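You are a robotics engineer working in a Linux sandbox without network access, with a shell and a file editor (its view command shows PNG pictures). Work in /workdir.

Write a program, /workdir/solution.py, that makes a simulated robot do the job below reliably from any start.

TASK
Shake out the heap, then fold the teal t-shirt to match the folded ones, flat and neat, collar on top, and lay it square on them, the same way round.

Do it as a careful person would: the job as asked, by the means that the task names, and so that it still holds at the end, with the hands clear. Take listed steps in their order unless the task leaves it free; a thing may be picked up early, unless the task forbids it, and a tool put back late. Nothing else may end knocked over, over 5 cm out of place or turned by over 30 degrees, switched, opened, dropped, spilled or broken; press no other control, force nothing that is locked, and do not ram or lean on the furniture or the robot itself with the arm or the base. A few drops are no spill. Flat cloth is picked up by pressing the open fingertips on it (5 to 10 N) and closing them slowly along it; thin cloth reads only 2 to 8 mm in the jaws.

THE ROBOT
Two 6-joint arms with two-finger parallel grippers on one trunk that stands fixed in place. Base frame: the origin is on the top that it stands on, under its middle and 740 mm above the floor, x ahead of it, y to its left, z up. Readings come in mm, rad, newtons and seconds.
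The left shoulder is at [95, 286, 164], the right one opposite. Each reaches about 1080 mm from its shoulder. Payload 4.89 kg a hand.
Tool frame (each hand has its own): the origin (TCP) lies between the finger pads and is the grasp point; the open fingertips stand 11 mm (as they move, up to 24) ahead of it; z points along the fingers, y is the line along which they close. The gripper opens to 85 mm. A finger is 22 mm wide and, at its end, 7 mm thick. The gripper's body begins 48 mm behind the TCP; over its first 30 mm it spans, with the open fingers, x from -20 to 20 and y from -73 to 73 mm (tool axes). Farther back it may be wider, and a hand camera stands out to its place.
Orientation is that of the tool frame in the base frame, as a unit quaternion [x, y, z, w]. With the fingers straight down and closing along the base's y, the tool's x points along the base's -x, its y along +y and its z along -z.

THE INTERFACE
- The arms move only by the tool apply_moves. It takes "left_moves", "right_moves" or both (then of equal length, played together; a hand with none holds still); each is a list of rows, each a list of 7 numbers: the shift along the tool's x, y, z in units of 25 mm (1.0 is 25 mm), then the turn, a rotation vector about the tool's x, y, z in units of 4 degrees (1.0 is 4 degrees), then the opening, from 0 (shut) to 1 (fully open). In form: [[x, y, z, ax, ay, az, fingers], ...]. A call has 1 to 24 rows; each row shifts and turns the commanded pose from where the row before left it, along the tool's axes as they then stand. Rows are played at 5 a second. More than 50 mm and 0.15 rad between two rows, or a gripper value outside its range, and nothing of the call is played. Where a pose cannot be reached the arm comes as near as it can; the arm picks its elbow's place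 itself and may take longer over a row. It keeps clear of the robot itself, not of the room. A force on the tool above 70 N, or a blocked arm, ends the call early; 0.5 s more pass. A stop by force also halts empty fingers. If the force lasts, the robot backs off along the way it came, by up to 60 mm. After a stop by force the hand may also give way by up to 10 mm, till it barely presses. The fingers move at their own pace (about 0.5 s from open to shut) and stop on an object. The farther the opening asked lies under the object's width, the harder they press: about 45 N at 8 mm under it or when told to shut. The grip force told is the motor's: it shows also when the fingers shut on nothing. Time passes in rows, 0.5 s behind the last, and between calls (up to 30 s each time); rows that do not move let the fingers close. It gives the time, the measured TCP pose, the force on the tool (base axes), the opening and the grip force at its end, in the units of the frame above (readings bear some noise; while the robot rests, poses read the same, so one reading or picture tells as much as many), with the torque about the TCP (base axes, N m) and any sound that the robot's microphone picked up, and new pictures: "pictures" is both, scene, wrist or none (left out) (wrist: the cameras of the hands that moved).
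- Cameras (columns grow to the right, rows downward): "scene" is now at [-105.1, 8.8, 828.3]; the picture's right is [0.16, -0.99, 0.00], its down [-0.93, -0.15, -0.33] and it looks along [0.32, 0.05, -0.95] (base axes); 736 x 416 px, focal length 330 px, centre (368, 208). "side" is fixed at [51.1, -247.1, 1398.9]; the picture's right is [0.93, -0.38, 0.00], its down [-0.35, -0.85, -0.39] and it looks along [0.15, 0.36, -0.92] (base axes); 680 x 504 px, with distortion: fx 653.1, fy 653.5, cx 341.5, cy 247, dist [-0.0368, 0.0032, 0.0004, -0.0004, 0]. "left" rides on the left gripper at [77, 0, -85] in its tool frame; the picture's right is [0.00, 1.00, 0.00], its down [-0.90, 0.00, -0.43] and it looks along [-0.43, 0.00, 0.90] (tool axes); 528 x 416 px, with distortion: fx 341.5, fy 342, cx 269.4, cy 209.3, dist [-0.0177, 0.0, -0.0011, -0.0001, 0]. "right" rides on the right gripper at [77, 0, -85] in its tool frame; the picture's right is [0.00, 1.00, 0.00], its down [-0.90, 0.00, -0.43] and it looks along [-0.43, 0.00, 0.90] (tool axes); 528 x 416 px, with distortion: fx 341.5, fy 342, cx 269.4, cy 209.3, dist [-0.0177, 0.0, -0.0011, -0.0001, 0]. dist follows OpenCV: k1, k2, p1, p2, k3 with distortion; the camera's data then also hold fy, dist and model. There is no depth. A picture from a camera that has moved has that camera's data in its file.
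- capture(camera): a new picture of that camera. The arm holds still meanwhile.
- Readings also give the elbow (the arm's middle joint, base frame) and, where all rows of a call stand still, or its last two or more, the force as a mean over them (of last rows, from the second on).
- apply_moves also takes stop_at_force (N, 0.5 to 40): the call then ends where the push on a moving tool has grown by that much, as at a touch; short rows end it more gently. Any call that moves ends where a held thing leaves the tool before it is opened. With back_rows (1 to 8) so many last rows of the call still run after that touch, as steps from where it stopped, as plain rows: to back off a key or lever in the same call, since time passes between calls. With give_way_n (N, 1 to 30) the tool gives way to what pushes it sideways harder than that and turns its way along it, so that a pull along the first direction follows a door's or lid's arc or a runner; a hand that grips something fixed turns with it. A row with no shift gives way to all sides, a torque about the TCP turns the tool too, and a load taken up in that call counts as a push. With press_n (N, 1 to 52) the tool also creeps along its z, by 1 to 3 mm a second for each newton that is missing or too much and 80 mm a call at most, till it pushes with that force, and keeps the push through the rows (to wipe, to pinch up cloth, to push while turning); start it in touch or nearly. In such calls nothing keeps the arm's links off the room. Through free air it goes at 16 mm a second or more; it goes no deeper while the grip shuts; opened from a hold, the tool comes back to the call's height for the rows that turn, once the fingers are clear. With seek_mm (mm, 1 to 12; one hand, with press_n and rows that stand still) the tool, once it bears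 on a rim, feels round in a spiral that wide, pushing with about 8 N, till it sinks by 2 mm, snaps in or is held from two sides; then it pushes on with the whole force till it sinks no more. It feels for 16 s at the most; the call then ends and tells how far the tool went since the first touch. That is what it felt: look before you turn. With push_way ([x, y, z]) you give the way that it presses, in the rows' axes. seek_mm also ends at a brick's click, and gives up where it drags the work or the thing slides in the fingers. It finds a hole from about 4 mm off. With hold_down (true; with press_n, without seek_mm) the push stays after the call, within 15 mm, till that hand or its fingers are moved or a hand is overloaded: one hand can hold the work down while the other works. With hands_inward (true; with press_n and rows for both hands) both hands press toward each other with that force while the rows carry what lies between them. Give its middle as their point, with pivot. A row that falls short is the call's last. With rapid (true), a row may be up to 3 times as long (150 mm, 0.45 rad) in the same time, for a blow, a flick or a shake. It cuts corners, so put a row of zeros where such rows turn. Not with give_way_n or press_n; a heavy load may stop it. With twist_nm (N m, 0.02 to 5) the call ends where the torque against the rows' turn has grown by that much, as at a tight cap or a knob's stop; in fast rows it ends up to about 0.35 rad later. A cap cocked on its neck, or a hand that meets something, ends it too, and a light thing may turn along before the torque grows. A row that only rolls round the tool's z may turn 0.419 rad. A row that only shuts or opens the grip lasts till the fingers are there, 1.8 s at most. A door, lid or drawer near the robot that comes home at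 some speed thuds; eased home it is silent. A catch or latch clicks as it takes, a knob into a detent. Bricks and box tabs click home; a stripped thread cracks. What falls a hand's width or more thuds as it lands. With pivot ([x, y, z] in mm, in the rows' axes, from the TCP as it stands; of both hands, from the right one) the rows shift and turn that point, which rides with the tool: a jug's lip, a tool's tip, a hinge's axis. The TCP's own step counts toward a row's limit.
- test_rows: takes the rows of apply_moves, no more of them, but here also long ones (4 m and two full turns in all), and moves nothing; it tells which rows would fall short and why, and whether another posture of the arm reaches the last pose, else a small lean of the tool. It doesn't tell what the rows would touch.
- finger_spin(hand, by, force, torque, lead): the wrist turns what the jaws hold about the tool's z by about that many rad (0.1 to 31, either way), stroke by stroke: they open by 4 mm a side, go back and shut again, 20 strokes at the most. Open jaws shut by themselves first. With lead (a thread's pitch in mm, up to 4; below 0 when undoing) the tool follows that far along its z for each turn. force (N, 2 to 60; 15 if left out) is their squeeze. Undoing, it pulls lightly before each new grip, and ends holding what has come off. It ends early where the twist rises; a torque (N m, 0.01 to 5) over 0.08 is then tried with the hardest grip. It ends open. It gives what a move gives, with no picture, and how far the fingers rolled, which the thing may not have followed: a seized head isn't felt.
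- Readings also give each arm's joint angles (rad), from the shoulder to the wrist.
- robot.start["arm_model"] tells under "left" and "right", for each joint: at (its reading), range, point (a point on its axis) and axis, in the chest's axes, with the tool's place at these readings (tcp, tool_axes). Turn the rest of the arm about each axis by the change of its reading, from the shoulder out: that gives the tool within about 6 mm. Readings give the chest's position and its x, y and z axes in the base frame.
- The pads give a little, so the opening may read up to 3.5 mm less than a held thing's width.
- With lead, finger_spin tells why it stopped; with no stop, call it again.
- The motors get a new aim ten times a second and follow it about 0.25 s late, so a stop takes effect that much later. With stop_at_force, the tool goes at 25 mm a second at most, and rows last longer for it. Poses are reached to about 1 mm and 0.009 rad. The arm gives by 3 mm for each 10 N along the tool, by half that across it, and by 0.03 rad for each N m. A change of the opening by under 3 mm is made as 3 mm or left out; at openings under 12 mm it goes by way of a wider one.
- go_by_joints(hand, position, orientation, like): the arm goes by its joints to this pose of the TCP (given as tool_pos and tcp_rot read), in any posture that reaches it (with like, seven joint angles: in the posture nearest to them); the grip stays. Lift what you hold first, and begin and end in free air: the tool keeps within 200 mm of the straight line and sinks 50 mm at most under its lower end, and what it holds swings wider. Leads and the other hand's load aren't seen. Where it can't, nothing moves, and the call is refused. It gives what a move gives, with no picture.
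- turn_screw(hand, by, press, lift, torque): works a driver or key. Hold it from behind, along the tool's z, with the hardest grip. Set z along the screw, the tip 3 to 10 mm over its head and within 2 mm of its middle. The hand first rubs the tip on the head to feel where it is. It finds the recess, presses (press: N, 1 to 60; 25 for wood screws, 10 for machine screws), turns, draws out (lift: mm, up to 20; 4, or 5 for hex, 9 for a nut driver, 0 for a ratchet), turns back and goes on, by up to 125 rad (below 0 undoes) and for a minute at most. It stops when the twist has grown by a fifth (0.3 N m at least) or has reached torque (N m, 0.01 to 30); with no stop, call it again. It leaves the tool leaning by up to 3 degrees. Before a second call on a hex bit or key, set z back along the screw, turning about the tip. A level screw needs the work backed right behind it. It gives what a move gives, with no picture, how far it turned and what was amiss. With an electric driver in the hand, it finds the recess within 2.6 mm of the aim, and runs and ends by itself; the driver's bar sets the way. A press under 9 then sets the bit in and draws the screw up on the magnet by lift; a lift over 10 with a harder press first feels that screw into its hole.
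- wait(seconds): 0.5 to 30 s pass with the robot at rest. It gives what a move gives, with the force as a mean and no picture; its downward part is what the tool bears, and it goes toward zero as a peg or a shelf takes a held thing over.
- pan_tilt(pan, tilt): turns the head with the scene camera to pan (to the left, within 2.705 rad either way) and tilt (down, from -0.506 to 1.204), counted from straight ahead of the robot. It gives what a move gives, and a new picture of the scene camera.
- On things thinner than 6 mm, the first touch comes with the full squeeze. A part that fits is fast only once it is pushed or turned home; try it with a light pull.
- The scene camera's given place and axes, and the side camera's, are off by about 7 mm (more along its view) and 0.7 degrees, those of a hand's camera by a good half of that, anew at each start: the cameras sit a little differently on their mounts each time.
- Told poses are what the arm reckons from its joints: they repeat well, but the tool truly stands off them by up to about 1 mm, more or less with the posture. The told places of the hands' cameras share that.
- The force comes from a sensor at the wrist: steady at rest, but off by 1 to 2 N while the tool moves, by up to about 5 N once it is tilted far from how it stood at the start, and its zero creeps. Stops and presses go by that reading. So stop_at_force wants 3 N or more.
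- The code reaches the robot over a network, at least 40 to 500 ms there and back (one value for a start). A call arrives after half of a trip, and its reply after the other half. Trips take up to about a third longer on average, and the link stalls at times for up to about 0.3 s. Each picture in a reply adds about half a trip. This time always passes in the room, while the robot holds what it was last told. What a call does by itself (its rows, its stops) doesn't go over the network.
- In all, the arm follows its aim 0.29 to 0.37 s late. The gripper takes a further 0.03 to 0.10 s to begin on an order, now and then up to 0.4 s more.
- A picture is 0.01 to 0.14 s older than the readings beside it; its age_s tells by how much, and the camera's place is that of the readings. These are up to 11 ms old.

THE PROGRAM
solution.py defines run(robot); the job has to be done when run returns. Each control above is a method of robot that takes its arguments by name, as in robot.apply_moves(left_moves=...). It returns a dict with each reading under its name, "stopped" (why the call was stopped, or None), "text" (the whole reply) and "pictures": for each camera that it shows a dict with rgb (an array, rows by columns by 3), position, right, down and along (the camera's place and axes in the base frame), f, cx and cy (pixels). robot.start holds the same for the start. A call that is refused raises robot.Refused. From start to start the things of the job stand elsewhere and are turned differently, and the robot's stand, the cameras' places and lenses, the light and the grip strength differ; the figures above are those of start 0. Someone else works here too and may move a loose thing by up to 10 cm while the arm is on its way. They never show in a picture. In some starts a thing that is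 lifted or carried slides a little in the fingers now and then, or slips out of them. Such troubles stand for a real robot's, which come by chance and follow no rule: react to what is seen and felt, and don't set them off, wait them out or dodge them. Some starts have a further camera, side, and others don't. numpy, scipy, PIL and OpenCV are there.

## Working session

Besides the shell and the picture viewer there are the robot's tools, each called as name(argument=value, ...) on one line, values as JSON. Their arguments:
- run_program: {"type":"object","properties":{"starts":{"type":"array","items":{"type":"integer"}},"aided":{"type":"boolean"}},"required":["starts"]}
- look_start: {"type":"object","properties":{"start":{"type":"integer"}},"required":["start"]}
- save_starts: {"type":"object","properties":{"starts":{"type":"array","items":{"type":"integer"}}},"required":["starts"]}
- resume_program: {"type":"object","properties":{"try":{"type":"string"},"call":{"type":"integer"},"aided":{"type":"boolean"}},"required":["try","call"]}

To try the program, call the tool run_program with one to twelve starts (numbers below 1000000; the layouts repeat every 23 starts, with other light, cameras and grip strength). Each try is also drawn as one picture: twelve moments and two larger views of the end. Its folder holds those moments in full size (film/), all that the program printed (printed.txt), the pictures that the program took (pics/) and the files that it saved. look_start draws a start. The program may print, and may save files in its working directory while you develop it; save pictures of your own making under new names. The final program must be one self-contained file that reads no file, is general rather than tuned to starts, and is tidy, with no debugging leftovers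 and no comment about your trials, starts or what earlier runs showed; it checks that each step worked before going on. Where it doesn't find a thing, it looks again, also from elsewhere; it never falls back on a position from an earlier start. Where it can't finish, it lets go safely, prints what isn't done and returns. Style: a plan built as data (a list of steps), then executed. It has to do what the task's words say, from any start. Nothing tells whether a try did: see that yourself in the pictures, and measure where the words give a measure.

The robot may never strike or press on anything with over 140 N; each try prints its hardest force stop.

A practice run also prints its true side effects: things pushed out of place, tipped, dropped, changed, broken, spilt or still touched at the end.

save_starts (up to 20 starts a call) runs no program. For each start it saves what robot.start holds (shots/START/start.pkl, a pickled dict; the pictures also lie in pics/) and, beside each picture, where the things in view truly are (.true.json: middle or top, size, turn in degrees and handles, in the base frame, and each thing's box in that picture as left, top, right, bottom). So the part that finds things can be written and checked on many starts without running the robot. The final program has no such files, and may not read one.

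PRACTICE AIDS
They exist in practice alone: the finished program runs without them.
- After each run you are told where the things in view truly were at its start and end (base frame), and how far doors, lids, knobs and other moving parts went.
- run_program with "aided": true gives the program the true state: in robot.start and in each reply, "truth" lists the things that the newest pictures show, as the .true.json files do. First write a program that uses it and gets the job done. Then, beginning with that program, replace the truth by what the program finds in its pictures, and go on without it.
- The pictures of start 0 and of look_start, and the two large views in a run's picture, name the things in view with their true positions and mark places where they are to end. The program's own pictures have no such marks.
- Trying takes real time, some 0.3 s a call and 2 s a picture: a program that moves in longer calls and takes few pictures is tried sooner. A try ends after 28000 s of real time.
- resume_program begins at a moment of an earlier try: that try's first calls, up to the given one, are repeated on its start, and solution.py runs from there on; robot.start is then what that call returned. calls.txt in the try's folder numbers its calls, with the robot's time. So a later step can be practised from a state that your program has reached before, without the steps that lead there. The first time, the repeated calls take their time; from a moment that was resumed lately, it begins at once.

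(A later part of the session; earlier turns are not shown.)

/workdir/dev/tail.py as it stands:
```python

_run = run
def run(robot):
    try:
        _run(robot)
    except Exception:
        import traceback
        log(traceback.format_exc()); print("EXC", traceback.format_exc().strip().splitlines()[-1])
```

```bash
cd /workdir && ls -la . src dev && wc -l src/* && cat dev/mk.sh
```

```text
.:
total 116
drwxr-xr-x   9 agent agent  4096 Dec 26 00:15 .
drwxr-xr-x  22 root  root   4096 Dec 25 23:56 ..
drwxr-xr-x   2 agent agent  4096 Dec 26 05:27 __pycache__
drwxr-xr-x   5 agent agent  4096 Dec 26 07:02 dev
drwxr-xr-x   2 agent agent  4096 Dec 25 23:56 pics
drwxr-xr-x 110 agent agent  4096 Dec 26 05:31 runs
drwxr-xr-x  30 agent agent  4096 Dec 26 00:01 shots
-rw-r--r--   1 agent agent 81000 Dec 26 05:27 solution.py
drwxr-xr-x   2 agent agent  4096 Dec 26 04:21 src
drwxr-xr-x   3 agent agent  4096 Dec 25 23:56 start0

dev:
total 16032
drwxr-xr-x 5 agent agent    4096 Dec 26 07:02 .
drwxr-xr-x 9 agent agent    4096 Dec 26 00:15 ..
-rw-r--r-- 1 agent agent 2873342 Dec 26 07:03 a.png
-rw-r--r-- 1 agent agent 3193676 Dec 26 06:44 b.png
-rw-r--r-- 1 agent agent    3424 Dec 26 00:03 base.py
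-rw-r--r-- 1 agent agent    1570 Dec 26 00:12 caps.py
-rw-r--r-- 1 agent agent    1319 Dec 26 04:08 data.py
-rw-r--r-- 1 agent agent    3791 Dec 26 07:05 dbg.py
-rw-r--r-- 1 agent agent     599 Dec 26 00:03 e1.py
-rw-r--r-- 1 agent agent     439 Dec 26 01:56 e10.py
-rw-r--r-- 1 agent agent    1934 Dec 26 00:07 e2.py
-rw-r--r-- 1 agent agent    2122 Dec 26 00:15 e3.py
-rw-r--r-- 1 agent agent    3355 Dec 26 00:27 e4.py
-rw-r--r-- 1 agent agent    3886 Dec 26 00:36 e5.py
-rw-r--r-- 1 agent agent    1488 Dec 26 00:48 e6.py
-rw-r--r-- 1 agent agent     249 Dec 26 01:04 e7.py
-rw-r--r-- 1 agent agent    1315 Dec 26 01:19 e8.py
-rw-r--r-- 1 agent agent    2716 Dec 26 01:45 e9.py
-rw-r--r-- 1 agent agent    2140 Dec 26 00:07 kin.py
-rw-r--r-- 1 agent agent    2203 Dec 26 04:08 lib.py
-rwxr-xr-x 1 agent agent     129 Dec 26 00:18 mk.sh
-rw-r--r-- 1 agent agent    4736 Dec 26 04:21 mock.py
-rw-r--r-- 1 agent agent     815 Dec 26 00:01 mont.py
-rw-r--r-- 1 agent agent 5101691 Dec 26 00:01 o0.png
-rw-r--r-- 1 agent agent 5023479 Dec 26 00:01 o1.png
drwxr-xr-x 2 agent agent    4096 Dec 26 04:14 old1
drwxr-xr-x 2 agent agent    4096 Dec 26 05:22 old2
drwxr-xr-x 2 agent agent    4096 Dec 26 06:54 old3
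-rw-r--r-- 1 agent agent    1375 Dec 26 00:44 oshow.py
-rw-r--r-- 1 agent agent     212 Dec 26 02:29 planshow.py
-rw-r--r-- 1 agent agent    1329 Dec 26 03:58 replay.py
-rw-r--r-- 1 agent agent     960 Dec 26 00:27 show.py
-rw-r--r-- 1 agent agent    1382 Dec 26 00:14 t1.py
-rw-r--r-- 1 agent agent    1203 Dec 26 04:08 t10.py
-rw-r--r-- 1 agent agent    1373 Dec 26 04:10 t11.py
-rw-r--r-- 1 agent agent     363 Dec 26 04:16 t12.py
-rw-r--r-- 1 agent agent     835 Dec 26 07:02 t13.py
-rw-r--r-- 1 agent agent     954 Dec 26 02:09 t2.py
-rw-r--r-- 1 agent agent     998 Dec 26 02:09 t3.py
-rw-r--r-- 1 agent agent     815 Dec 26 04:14 t4.py
-rw-r--r-- 1 agent agent     823 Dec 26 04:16 t5.py
-rw-r--r-- 1 agent agent     942 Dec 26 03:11 t6.py
-rw-r--r-- 1 agent agent    1185 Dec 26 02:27 t7.py
-rw-r--r-- 1 agent agent    1248 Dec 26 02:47 t8.py
-rw-r--r-- 1 agent agent    2119 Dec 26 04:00 t9.py
-rw-r--r-- 1 agent agent     203 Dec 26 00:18 tail.py
-rw-r--r-- 1 agent agent    1264 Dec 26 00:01 util.py
-rw-r--r-- 1 agent agent      19 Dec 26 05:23 v.py
-rw-r--r-- 1 agent agent    2599 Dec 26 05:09 v2.py
-rw-r--r-- 1 agent agent    2601 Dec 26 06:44 v3.py
-rw-r--r-- 1 agent agent    1490 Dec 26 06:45 v4.py
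-rw-r--r-- 1 agent agent    1329 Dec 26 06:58 v5.py
-rw-r--r-- 1 agent agent    1436 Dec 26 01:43 wshow.py
-rw-r--r-- 1 agent agent    3792 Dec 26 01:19 x_base.py
-rw-r--r-- 1 agent agent    4931 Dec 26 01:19 x_fold.py

src:
total 108
drwxr-xr-x 2 agent agent  4096 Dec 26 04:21 .
drwxr-xr-x 9 agent agent  4096 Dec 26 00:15 ..
-rw-r--r-- 1 agent agent  6752 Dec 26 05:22 a_kin.py
-rw-r--r-- 1 agent agent  8611 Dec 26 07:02 b_move.py
-rw-r--r-- 1 agent agent  8872 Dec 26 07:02 c_hold.py
-rw-r--r-- 1 agent agent 10423 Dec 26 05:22 d_see.py
-rw-r--r-- 1 agent agent  1941 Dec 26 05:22 e_shape.py
-rw-r--r-- 1 agent agent  3447 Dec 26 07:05 g_site.py
-rw-r--r-- 1 agent agent  4085 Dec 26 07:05 h_cloth.py
-rw-r--r-- 1 agent agent 15094 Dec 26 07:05 i_ways.py
-rw-r--r-- 1 agent agent 25804 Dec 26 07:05 j_job.py
  166 src/a_kin.py
  185 src/b_move.py
  169 src/c_hold.py
  199 src/d_see.py
   42 src/e_shape.py
   80 src/g_site.py
   80 src/h_cloth.py
  280 src/i_ways.py
  481 src/j_job.py
 1682 total
#!/bin/bash
cd /workdir; cat src/[a-y]_*.py dev/dbg.py "$@" dev/tail.py > solution.py; python3 -m py_compile solution.py && date
```

```bash
cd /workdir && cat src/a_kin.py src/b_move.py src/c_hold.py
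```

```text
import collections
import contextlib
import itertools

import cv2
import numpy as np
from scipy import ndimage, optimize
from scipy.spatial.transform import Rotation

# ---------------------------------------------------------------- geometry

HANDS = ("left", "right")
OTHER = {"left": "right", "right": "left"}
SIDE = {"left": 1.0, "right": -1.0}
UP = np.array([0.0, 0.0, 1.0])


def unit(v):
    v = np.asarray(v, float)
    return v / np.maximum(np.linalg.norm(v, axis=-1, keepdims=True), 1e-9)


def norm(v):
    return np.linalg.norm(v, axis=-1)


def heading(angle):
    return np.array([np.cos(angle), np.sin(angle)])


def bearing(v):
    return float(np.arctan2(v[1], v[0]))


def perp(v):
    return np.array([-v[1], v[0]])


def wrap(angle):
    return (angle + np.pi) % (2 * np.pi) - np.pi


def at(xy, z):
    return np.array([xy[0], xy[1], z], float)


def spin(vector):
    return Rotation.from_rotvec(vector).as_matrix()


def fingers_down(yaw, lean=0.0, toward=0.0):
    """Tool axes with the camera on the side opposite to yaw, the fingers leaning toward a bearing."""
    upright = spin(UP * yaw) @ np.diag([-1.0, 1.0, -1.0])
    return spin(lean * np.array([np.sin(toward), -np.cos(toward), 0.0])) @ upright


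# ---------------------------------------------------------------- the arms' model

UPPER_ARM, FOREARM, WRIST_OFFSET, WRIST_LINK, TOOL_LENGTH = 425.0, 392.0, 134.0, 100.0, 242.0
SHOULDER = {hand: np.array([60.0, 420.0 * SIDE[hand], 164.0]) for hand in HANDS}
JOINT_LOW = np.array([-2.82, -1.52, 0.035, -1.01, -2.82, -2.91])
JOINT_HIGH = np.array([2.82, 1.81, 2.83, 4.62, 2.82, 2.91])
LINK_RADII = np.array([68, 62, 52, 62, 45, 46, 46, 46, 36, 24, 33], float)
ARMS_APART = 16.0
MAST = (np.array([[0, 0, 0], [40, 0, 165], [0, 0, 170], [-130, -30, 830]], float),
        np.array([[0, 0, 160], [-70, 0, 165], [-120, 0, 780], [-130, 30, 830]], float),
        np.array([42, 36, 24, 65], float))


def arm_plane(hand, yaw):
    zero = np.zeros_like(yaw)
    ahead = np.stack([np.cos(yaw), np.sin(yaw), zero], -1)
    return ahead, SIDE[hand] * np.stack([np.sin(yaw), -np.cos(yaw), zero], -1)


def forward(hand, q):
    """Tool places, tool axes and link capsules for rows of six joint angles."""
    q = np.atleast_2d(q)
    ahead, inward = arm_plane(hand, -SIDE[hand] * q[:, 0])

    def tilted(angle):
        return np.sin(angle)[:, None] * ahead + np.cos(angle)[:, None] * UP

    base = SHOULDER[hand] + 0 * ahead
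    elbow = base + UPPER_ARM * tilted(q[:, 1])
    wrist1 = elbow + FOREARM * tilted(q[:, 1] + q[:, 2])
    pitch = q[:, 1] + q[:, 2] - q[:, 3]
    link = tilted(pitch + np.pi / 2)
    wrist2 = wrist1 + WRIST_OFFSET * inward
    wrist3 = wrist2 + WRIST_LINK * link
    z = -np.sin(q[:, 4:5]) * tilted(pitch) + np.cos(q[:, 4:5]) * inward
    roll = -SIDE[hand] * q[:, 5:6]
    x = -np.cos(roll) * link - np.sin(roll) * np.cross(z, link)
    y = np.cross(z, x)
    tcp = wrist3 + TOOL_LENGTH * z
    ends = [(base * [1, 1, 0], base + 30 * UP), (base, base + 150 * inward),
            (base + 138 * inward, elbow + 138 * inward), (elbow + 153 * inward, elbow + 7 * inward),
            (elbow + 7 * inward, wrist1 + 7 * inward), (wrist1 - 10 * inward, wrist2),
            (wrist2 - 15 * link, wrist3), (wrist3 - 15 * z, tcp - 115 * z),
            (tcp - 45 * y - 58 * z, tcp + 45 * y - 58 * z), (tcp + 30 * x - 120 * z, tcp + 78 * x - 90 * z),
            (tcp - 50 * z, tcp + 8 * z)]
    links = (np.stack([a for a, _ in ends], 1), np.stack([b for _, b in ends], 1), LINK_RADII)
    return tcp, np.stack([x, y, z], -1), links


def inverse(hand, places, axes):
    """Joint angles (elbow up, wrist unflipped) for tool poses; NaN where out of reach."""
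    places, axes = np.reshape(places, (-1, 3)), np.reshape(axes, (-1, 3, 3))
    side, z = SIDE[hand], axes[:, :, 2]
    w = places - TOOL_LENGTH * z - SHOULDER[hand]
    with np.errstate(invalid="ignore"):
        yaw = np.arctan2(w[:, 1], w[:, 0]) + side * np.arcsin(WRIST_OFFSET / norm(w[:, :2]))
        ahead, inward = arm_plane(hand, yaw)
        swing = np.arccos(np.clip((z * inward).sum(1), -1, 1))
        pitch = np.arctan2(-(z * ahead).sum(1), -z[:, 2])
        link = np.cos(pitch)[:, None] * ahead - np.sin(pitch)[:, None] * UP
        out = (w * ahead).sum(1) - WRIST_LINK * np.cos(pitch)
        high = w[:, 2] + WRIST_LINK * np.sin(pitch)
        elbow = np.arccos((out ** 2 + high ** 2 - UPPER_ARM ** 2 - FOREARM ** 2) / (2 * UPPER_ARM * FOREARM))
        lift = np.arctan2(out, high) - np.arctan2(FOREARM * np.sin(elbow), UPPER_ARM + FOREARM * np.cos(elbow))
        x = axes[:, :, 0]
        roll = np.arctan2(-(x * np.cross(z, link)).sum(1), -(x * link).sum(1))
    return np.stack([-side * yaw, lift, elbow, lift + elbow - pitch, swing, -side * roll], 1)


def part(links, index):
    return links[0][..., index, :], links[1][..., index, :], links[2][index]


def gap(first, second):
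    """Least distance between two sets of capsules, for each row of poses."""
    p, d1 = first[0][..., :, None, :], (first[1] - first[0])[..., :, None, :]
    q, d2 = second[0][..., None, :, :], (second[1] - second[0])[..., None, :, :]
    r = p - q

    def dot(u, v):
        return np.einsum("...i,...i->...", u, v)

    a, e, b, c, f = dot(d1, d1) + 1e-6, dot(d2, d2) + 1e-6, dot(d1, d2), dot(d1, r), dot(d2, r)
    s = np.clip((b * f - c * e) / np.maximum(a * e - b * b, 1e-6), 0, 1)
    t = np.clip((b * s + f) / e, 0, 1)
    s = np.clip((b * t - c) / a, 0, 1)
    apart = norm(r + s[..., None] * d1 - t[..., None] * d2) - first[2][:, None] - second[2][None, :]
    return apart.min((-1, -2))


def own_room(hand, q):
    """Room (mm) that an arm has to the mast, itself, the table and its joints' ends; below 0 it has none."""
    q = np.atleast_2d(q)
    valid = np.isfinite(q).all(1)
    q = np.where(valid[:, None], q, 0.0)
    links = forward(hand, q)[2]
    lowest = np.minimum(links[0][:, 3:10, 2], links[1][:, 3:10, 2]) - LINK_RADII[3:10]
    joints = np.minimum(q - JOINT_LOW, JOINT_HIGH - q).min(1)
    wrist_out = ((links[1][:, 6] - SHOULDER[hand]) * arm_plane(hand, -SIDE[hand] * q[:, 0])[0]).sum(1)
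    room = np.min([gap(part(links, slice(2, 11)), MAST) - 6,
                   gap(part(links, slice(5, 11)), part(links, slice(0, 3))) - 14,
                   gap(part(links, slice(8, 11)), part(links, slice(4, 5))),
                   lowest[:, :4].min(1) - 50, lowest[:, 4:].min(1) + 30, wrist_out - 60,
                   400 * (joints - 0.04), 300 * (q[:, 2] - 0.25), 200 * (np.sin(q[:, 4]) - 0.25)], 0)
    return np.where(valid, room, -1e3)


def room_between(left_q, right_q):
    left, right = (forward(hand, np.nan_to_num(q))[2] for hand, q in zip(HANDS, (left_q, right_q)))
    return gap(left, right) - ARMS_APART


# ---------------------------------------------------------------- moving

ROW_MM, ROW_RAD, ROWS_A_CALL = 48.0, 0.145, 24
LEAST_ROOM = 8.0


class Trouble(Exception):
    """A step did not work out; the plan goes on from what is seen then."""


def blend(start, end, shares):
    """Poses on the straight way between two poses."""
    turn = Rotation.from_matrix(start[1].T @ end[1]).as_rotvec()
    shares = np.asarray(shares, float)[:, None]
    return start[0] + shares * (end[0] - start[0]), start[1] @ spin(shares * turn)


def steps_of(track):
    places, axes = track
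    turns = Rotation.from_matrix(np.swapaxes(axes[:-1], 1, 2) @ axes[1:]).as_rotvec()
    return np.einsum("nji,nj->ni", axes[:-1], np.diff(places, axis=0)), turns


def through(poses, samples=12):
    """A finely sampled track through poses, straight from each to the next."""
    shares = np.arange(1, samples + 1) / samples
    legs = [blend(a, b, shares) for a, b in zip(poses, poses[1:])]
    return (np.concatenate([[poses[0][0]]] + [leg[0] for leg in legs]),
            np.concatenate([[poses[0][1]]] + [leg[1] for leg in legs]))


def paced(tracks, row_mm, row_rad):
    """The tracks cut into rows that take each hand no faster than asked."""
    effort = 1e-6
    for track in tracks.values():
        shifts, turns = steps_of(track)
        effort = np.maximum(effort, np.maximum(norm(shifts) / row_mm, norm(turns) / row_rad))
    time = np.concatenate([[0], np.cumsum(effort)])
    marks = np.interp(np.linspace(0, time[-1], int(np.ceil(time[-1])) + 1), time, np.arange(len(time)))
    index = np.minimum(marks.astype(int), len(time) - 2)
    share = (marks - index)[:, None]
    result = {}
    for hand, (places, axes) in tracks.items():
        turns = steps_of((places, axes))[1][index]
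        result[hand] = (places[index] + share * (places[index + 1] - places[index]), axes[index] @ spin(share * turns))
    return result


class Arms:
    """Both arms: readings, checked moves and pictures."""

    def __init__(self, robot):
        self.robot, self.now = robot, robot.start
        self.opening = {hand: 0.0 if self.width(hand) < 20 else min(1.0, self.width(hand) / 85) for hand in HANDS}
        self.dice = np.random.default_rng(0)
        self.keep_off = None

    def place(self, hand):
        return np.array(self.now[hand + "_tool_pos"], float)

    def axes(self, hand):
        return Rotation.from_quat(self.now[hand + "_tcp_rot"]).as_matrix()

    def pose(self, hand):
        return self.place(hand), self.axes(hand)

    def joints(self, hand):
        return np.delete(np.array(self.now[hand + "_joint angles"], float), 2)

    def width(self, hand):
        return self.now[hand + "_width"]

    def force(self, hand):
        return np.array(self.now[hand + "_ft_force"], float)

    def call(self, control, **arguments):
        try:
            self.now = {**self.now, **getattr(self.robot, control)(**arguments)}
        except self.robot.Refused as refusal:
            raise Trouble(f"{control} was refused: {refusal}")
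        return self.now

    def picture(self, camera):
        return self.call("capture", camera=camera)["pictures"][camera]

    def room(self, joint_tracks):
        """Least room along joint tracks; an arm without one stands still."""
        q = {hand: np.atleast_2d(joint_tracks.get(hand, self.joints(hand))) for hand in HANDS}
        room = room_between(q["left"], q["right"])
        for hand, track in joint_tracks.items():
            room = np.minimum(room, own_room(hand, track))
            if len(q[hand]) > 1 and not np.abs(np.diff(q[hand], axis=0)).max() < 2.0:
                return -1e3
        if len(room) > 2 and room[0] > -100:
            room = room + max(0.0, 2 * LEAST_ROOM - room[0]) * np.linspace(1, 0, len(room))
        return float(room.min())

    def track_room(self, tracks):
        return self.room({hand: inverse(hand, *track) for hand, track in tracks.items()})

    def play(self, tracks, opening=None, speed=240.0, rest=0, **options):
        """Plays tracks that begin at the hands' present poses, at a speed in mm a second."""
        pace = speed / 5
        self.opening.update(opening or {})
        if pace > ROW_MM:
            options["rapid"] = True
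        for _ in range(7):
            tracks, rows = paced(tracks, pace, ROW_RAD * max(1.0, pace / ROW_MM)), {}
            for hand, track in tracks.items():
                shifts, turns = steps_of(track)
                steps = np.vstack([np.hstack([shifts / 25, np.degrees(turns) / 4]), np.zeros((rest, 6))])[:ROWS_A_CALL]
                rows[hand] = np.hstack([steps, np.full((len(steps), 1), self.opening[hand])])
            stopped = self.send(rows, **options)
            if stopped and "stop_at_force" not in options:
                raise Trouble(stopped)
            misses = np.max([norm(places - self.place(hand)) + 50 * norm(axes - self.axes(hand)).max(1)
                             for hand, (places, axes) in tracks.items()], 0)
            if stopped or misses[-1] < (6 if len(misses) > ROWS_A_CALL + 1 else 15):
                return
            reached = int(np.argmin(misses))
            if reached == 0 or misses[reached] > 45:
                break
            onward = min(reached + (1 if reached == ROWS_A_CALL else 2), len(misses) - 1)
            tracks = self.lines({hand: list(zip(*track))[onward:] for hand, track in tracks.items()})
        raise Trouble("an arm fell short")

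    def send(self, rows, **options):
        self.call("apply_moves", **{hand + "_moves": np.asarray(rows[hand], float).tolist() for hand in rows}, **options)
        self.opening.update({hand: float(rows[hand][-1][6]) for hand in rows})
        return self.now["stopped"]

    def lines(self, ways):
        return {hand: through([self.pose(hand)] + list(poses)) for hand, poses in ways.items()}

    def go(self, ways, **options):
        """Takes each hand straight through its list of poses."""
        tracks = self.lines(ways)
        if self.track_room(tracks) < -8:
            raise Trouble("no room for the arms on this way")
        self.play(tracks, **options)

    def shift(self, offsets, **options):
        self.go({hand: [(self.place(hand) + offset, self.axes(hand))] for hand, offset in offsets.items()}, **options)

    def grip(self, openings, rows=1, **options):
        return self.send({hand: [[0] * 6 + [opening]] * rows for hand, opening in openings.items()}, **options)

    def free_way(self, goals, floor, keep_off=None):
        """Joint tracks to the goal poses, with the tools above a floor and clear of the capsules keep_off."""
        ends = {hand: (self.joints(hand), inverse(hand, *goal)[0]) for hand, goal in goals.items()}
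        if not all(np.isfinite(end).all() for _, end in ends.values()):
            raise Trouble("a pose is out of reach")
        share = np.linspace(0, 1, 25)[:, None]
        best = (-1e9, None)
        for attempt in range(160):
            tracks, room = {}, 1e3
            for hand, (start, end) in ends.items():
                reach = min(attempt, 60) / 60 * np.array([0.7, 0.5, 0.6, 0.6, 0.5, 0.0])
                timing = share ** np.exp(self.dice.normal() * min(attempt, 20) / 40)
                tracks[hand] = start + timing * (end - start) + np.sin(np.pi * share) * self.dice.normal(size=6) * reach
                places, _, links = forward(hand, tracks[hand])
                limit = np.minimum(floor, np.minimum(places[0, 2] + norm(places[:, :2] - places[0, :2]),
                                                     places[-1, 2] + norm(places[:, :2] - places[-1, :2])))
                room = min(room, (places[:, 2] - limit).min() + 32)
                if keep_off is not None:
                    off = gap(part(links, slice(3, 11)), keep_off)
                    room = min(room, off.min() + max(0.0, 25 - min(off[0], off[-1])))
            if room > best[0]:
                room = min(room, self.room(tracks))
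            if room > best[0]:
                best = (room, tracks)
            if best[0] > 20 - attempt / 5 and best[0] > 0:
                return best[1]
        raise Trouble("no free way for the arms")

    def travel(self, goals, floor=120.0, keep_off=None, speed=500.0, **options):
        """Takes the hands to poses by a free way in joint space."""
        tracks = {}
        for hand, q in self.free_way(goals, floor, keep_off or self.keep_off).items():
            places, axes, _ = forward(hand, q)
            places[0], axes[0] = self.pose(hand)
            tracks[hand] = (places, axes)
        self.play(tracks, speed=speed, **options)


# ---------------------------------------------------------------- ways of the fingertips
# A way is a list of stations. A station's lean is a level vector that points where the fingers point;
# its length is their angle from the plumb line. None in a way stands for the hand as it is.

Station = collections.namedtuple("Station", "tip yaw lean pinch", defaults=((0.0, 0.0), False))
Choices = collections.namedtuple("Choices", "places axes starts ends offsets costs joints")

TIP_AHEAD, HOVER = 22.0, 40.0
ASIDE = {hand: (at((230, 770 * SIDE[hand]), 330), fingers_down(0.9 * SIDE[hand])) for hand in HANDS}
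REST = {hand: (at((500, 470 * SIDE[hand]), 300), fingers_down(0.0)) for hand in HANDS}
DONE = {hand: (at((510, 190 * SIDE[hand]), 320), fingers_down(0.0)) for hand in HANDS}
PARKED = {hand: inverse(hand, *ASIDE[hand])[0] for hand in HANDS}
LEANS = [[0.0, 0.0]] + [size * heading(k * np.pi / 4) for size in (0.18, 0.36, 0.58, 0.8) for k in range(8)]
FREEDOM = np.array([[*lean, twist] for twist in (0.0, 0.55, -0.55) for lean in LEANS])
FINGER_CORNERS = np.array([[x, side * y, z] for x in (-11, 11) for side in (-1, 1) for y, z in ((24, TIP_AHEAD), (64, -40))])
PINCH_LEANS = np.array([0.0, 0.15, -0.15, 0.3, -0.3, 0.45, -0.45, 0.6, -0.6, 0.72, -0.72])


def leaning(yaws, leans):
    """Tool axes for yaws and leans."""
    return spin(np.c_[leans[:, 1], -leans[:, 0], 0 * yaws]) @ spin(np.outer(yaws, UP)) @ fingers_down(0.0)


def yaw_of(axes):
    swing = np.cross(axes[:, 2], -UP)
    upright = spin(unit(swing) * np.arctan2(norm(swing), -axes[2, 2])) @ axes
    return bearing(-upright[:, 0])


def shortfall(room):
    return np.maximum(0, 28 - room) / 25 + 100 * (room < LEAST_ROOM)


def standing(hand, q):
    """The one choice of a hand that stays as it is."""
    places, axes, links = forward(hand, q)
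    return Choices(places, axes, links[0], links[1], np.zeros((1, 3)), np.zeros(1), np.atleast_2d(q))


def choices(hand, station, keep_off, rival):
    """The poses near a station, best first.

    A pinch may lean only along the fingers' width, so that both touch. rival is the other hand's place."""
    tip, yaw, lean, pinch = station
    offsets = np.outer(PINCH_LEANS, [*heading(yaw), 0]) if pinch else FREEDOM
    axes = leaning(yaw + offsets[:, 2], lean + offsets[:, :2])
    places = tip - TIP_AHEAD * axes[:, :, 2]
    lifts = np.maximum(0, 2 - places[:, 2] - (axes[:, 2] @ FINGER_CORNERS.T).min(1))
    places[:, 2] += lifts
    q = inverse(hand, places, axes)
    links, room = forward(hand, np.nan_to_num(q))[2], own_room(hand, q)
    if pinch:
        room = np.minimum(room, own_room(hand, inverse(hand, places + HOVER * UP, axes)))
    if keep_off is not None:
        room = np.minimum(room, gap(part(links, slice(3, 10)), keep_off) + 15)
    costs = (1.0 if tip[2] < 90 else 0.4) * norm(offsets) + lifts / 30 + shortfall(room) + 100 * (norm(lean + offsets[:, :2]) > 1.02)
    crowding = np.maximum(0, 260 - norm(links[1][:, 5:8, :2] - rival[:2]).min(1)) / 120
    order = np.argsort(costs + crowding)
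    order = order[costs[order] < 100]
    return Choices(*(field[order] for field in (places, axes, links[0], links[1], offsets, costs, np.nan_to_num(q))))


def way_choices(hand, way, turn, other_way, keep_off, idle):
    """The choices at each station of a way with its yaws turned, or None where one has none."""
    found, waiting = [], forward(OTHER[hand], idle[OTHER[hand]])[0][0]
    for station, other in zip(way, other_way):
        found.append(choices(hand, station._replace(yaw=station.yaw + turn), keep_off, other.tip if other else waiting)
                     if station else standing(hand, idle[hand]))
        if not len(found[-1].costs):
            return None
    return found


def best_poses(found, idle, kept):
    """The cheapest run through the first choices of one or both hands, as its cost and each hand's poses."""
    count = len(next(iter(found.values())))
    runs = [[Choices(*(field[:kept] for field in options)) for options in found.get(hand, [standing(hand, idle[hand])] * count)]
            for hand in HANDS]
    total, sources = 0.0, []
    for k, (left, right) in enumerate(zip(*runs)):
        if k:
            left_step, right_step = (0.5 * norm(run[k].offsets[:, None] - run[k - 1].offsets)
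                                     + 100 * (norm(run[k].joints[:, None] - run[k - 1].joints) > 3) for run in runs)
            left_sums = left_step[:, :, None] + total
            right_sums = left_sums.min(1)[:, None] + right_step
            sources.append((left_sums.argmin(1), right_sums.argmin(2)))
            total = right_sums.min(2)
        apart = gap(part((left.starts[:, None], left.ends[:, None], LINK_RADII), slice(2, 11)),
                    part((right.starts, right.ends, LINK_RADII), slice(2, 11)))
        total = total + left.costs[:, None] + right.costs + shortfall(apart - ARMS_APART) * (len(left.costs) * len(right.costs) > 1)
        if total.min() >= 100:
            return 100.0, None
    picks = [np.unravel_index(np.argmin(total), total.shape)]
    for left_source, right_source in reversed(sources):
        picks.insert(0, (left_source[picks[0][0], right_source[picks[0]]], right_source[picks[0]]))
    return float(total.min()), {hand: [(options.places[pick[k]], options.axes[pick[k]]) for options, pick in zip(runs[k], picks)]
                                for k, hand in enumerate(HANDS) if hand in found}


def passable(poses, idle):
    """Whether the arms have room all along the straight legs between their poses."""
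    q = {hand: inverse(hand, *through(stops, 5))[1:] for hand, stops in poses.items()}
    return (all(own_room(hand, track).min() > 2 and np.abs(np.diff(track, axis=0)).max() < 2 for hand, track in q.items())
            and room_between(*(q.get(hand, idle[hand]) for hand in HANDS)).min() > 2)


def plan_ways(ways, turns=None, hands=None, keep_off=None, idle=PARKED):
    """Shares out one or two ways among the hands; returns the cost and each hand's poses (None where nothing fits).

    turns lists for each way the changes of its yaw that would do as well; idle holds the arms' joints as they stand."""
    trials = []
    for order in [hands] if hands else itertools.permutations(HANDS, len(ways)):
        options = []
        for k, (hand, way) in enumerate(zip(order, ways)):
            other_way = ways[1 - k] if len(ways) == 2 else [None] * len(way)
            options.append([])
            for turn, flip in itertools.product(turns[k] if turns else (0.0,), (0.0, np.pi) if way[0] and way[0].pinch else (0.0,)):
                found = way_choices(hand, way, turn + flip, other_way, keep_off, idle)
                if found:
                    options[-1].append((0.4 * abs(wrap(2 * turn)), sum(station.costs.min() for station in found), found))
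            if not options[-1]:
                break
        for pair in itertools.product(*options):
            trials.append((sum(extra + least for extra, least, _ in pair), sum(extra for extra, _, _ in pair),
                           {hand: found for hand, (_, _, found) in zip(order, pair)}))
    trials.sort(key=lambda trial: trial[0])
    best = (100.0, None)
    for kept, count in ((16, 20), (44, 6)):
        for least, extra, found in trials[:count]:
            if least < best[0] - 0.2:
                cost, poses = best_poses(found, idle, kept)
                if cost + extra < best[0] and passable(poses, idle):
                    best = (cost + extra, poses)
        if best[1]:
            break
    return best


def legs(poses, first=None, last=None):
    return {hand: stops[first:last] for hand, stops in poses.items()}


class Hands(Arms):
    """Moves told by where the fingertips go."""

    def tip(self, hand):
        return self.place(hand) + TIP_AHEAD * self.axes(hand)[:, 2]

    def yaw(self, hand):
        return yaw_of(self.axes(hand))

    def postures(self):
        return {hand: self.joints(hand) for hand in HANDS}

    def unwind(self):
        """Takes an arm that has slipped into another posture back into the one that all ways are planned for."""
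        for hand in HANDS:
            for place, axes in (REST[hand], ASIDE[hand]):
                if not norm(inverse(hand, *self.pose(hand))[0] - self.joints(hand)) < 0.3:
                    with contextlib.suppress(Trouble):
                        self.call("go_by_joints", hand=hand, position=place.tolist(), orientation=Rotation.from_matrix(axes).as_quat().tolist(),
                                  like=np.insert(inverse(hand, place, axes)[0], 2, 0.0).tolist())

    def onward(self, hands, ways, turns=(0.0,)):
        """Poses that take the hands from where they are along their ways, or None."""
        _, poses = plan_ways([[None, *way] for way in ways], [turns] * len(ways), hands, self.keep_off, self.postures())
        return poses and legs(poses, 1)
```

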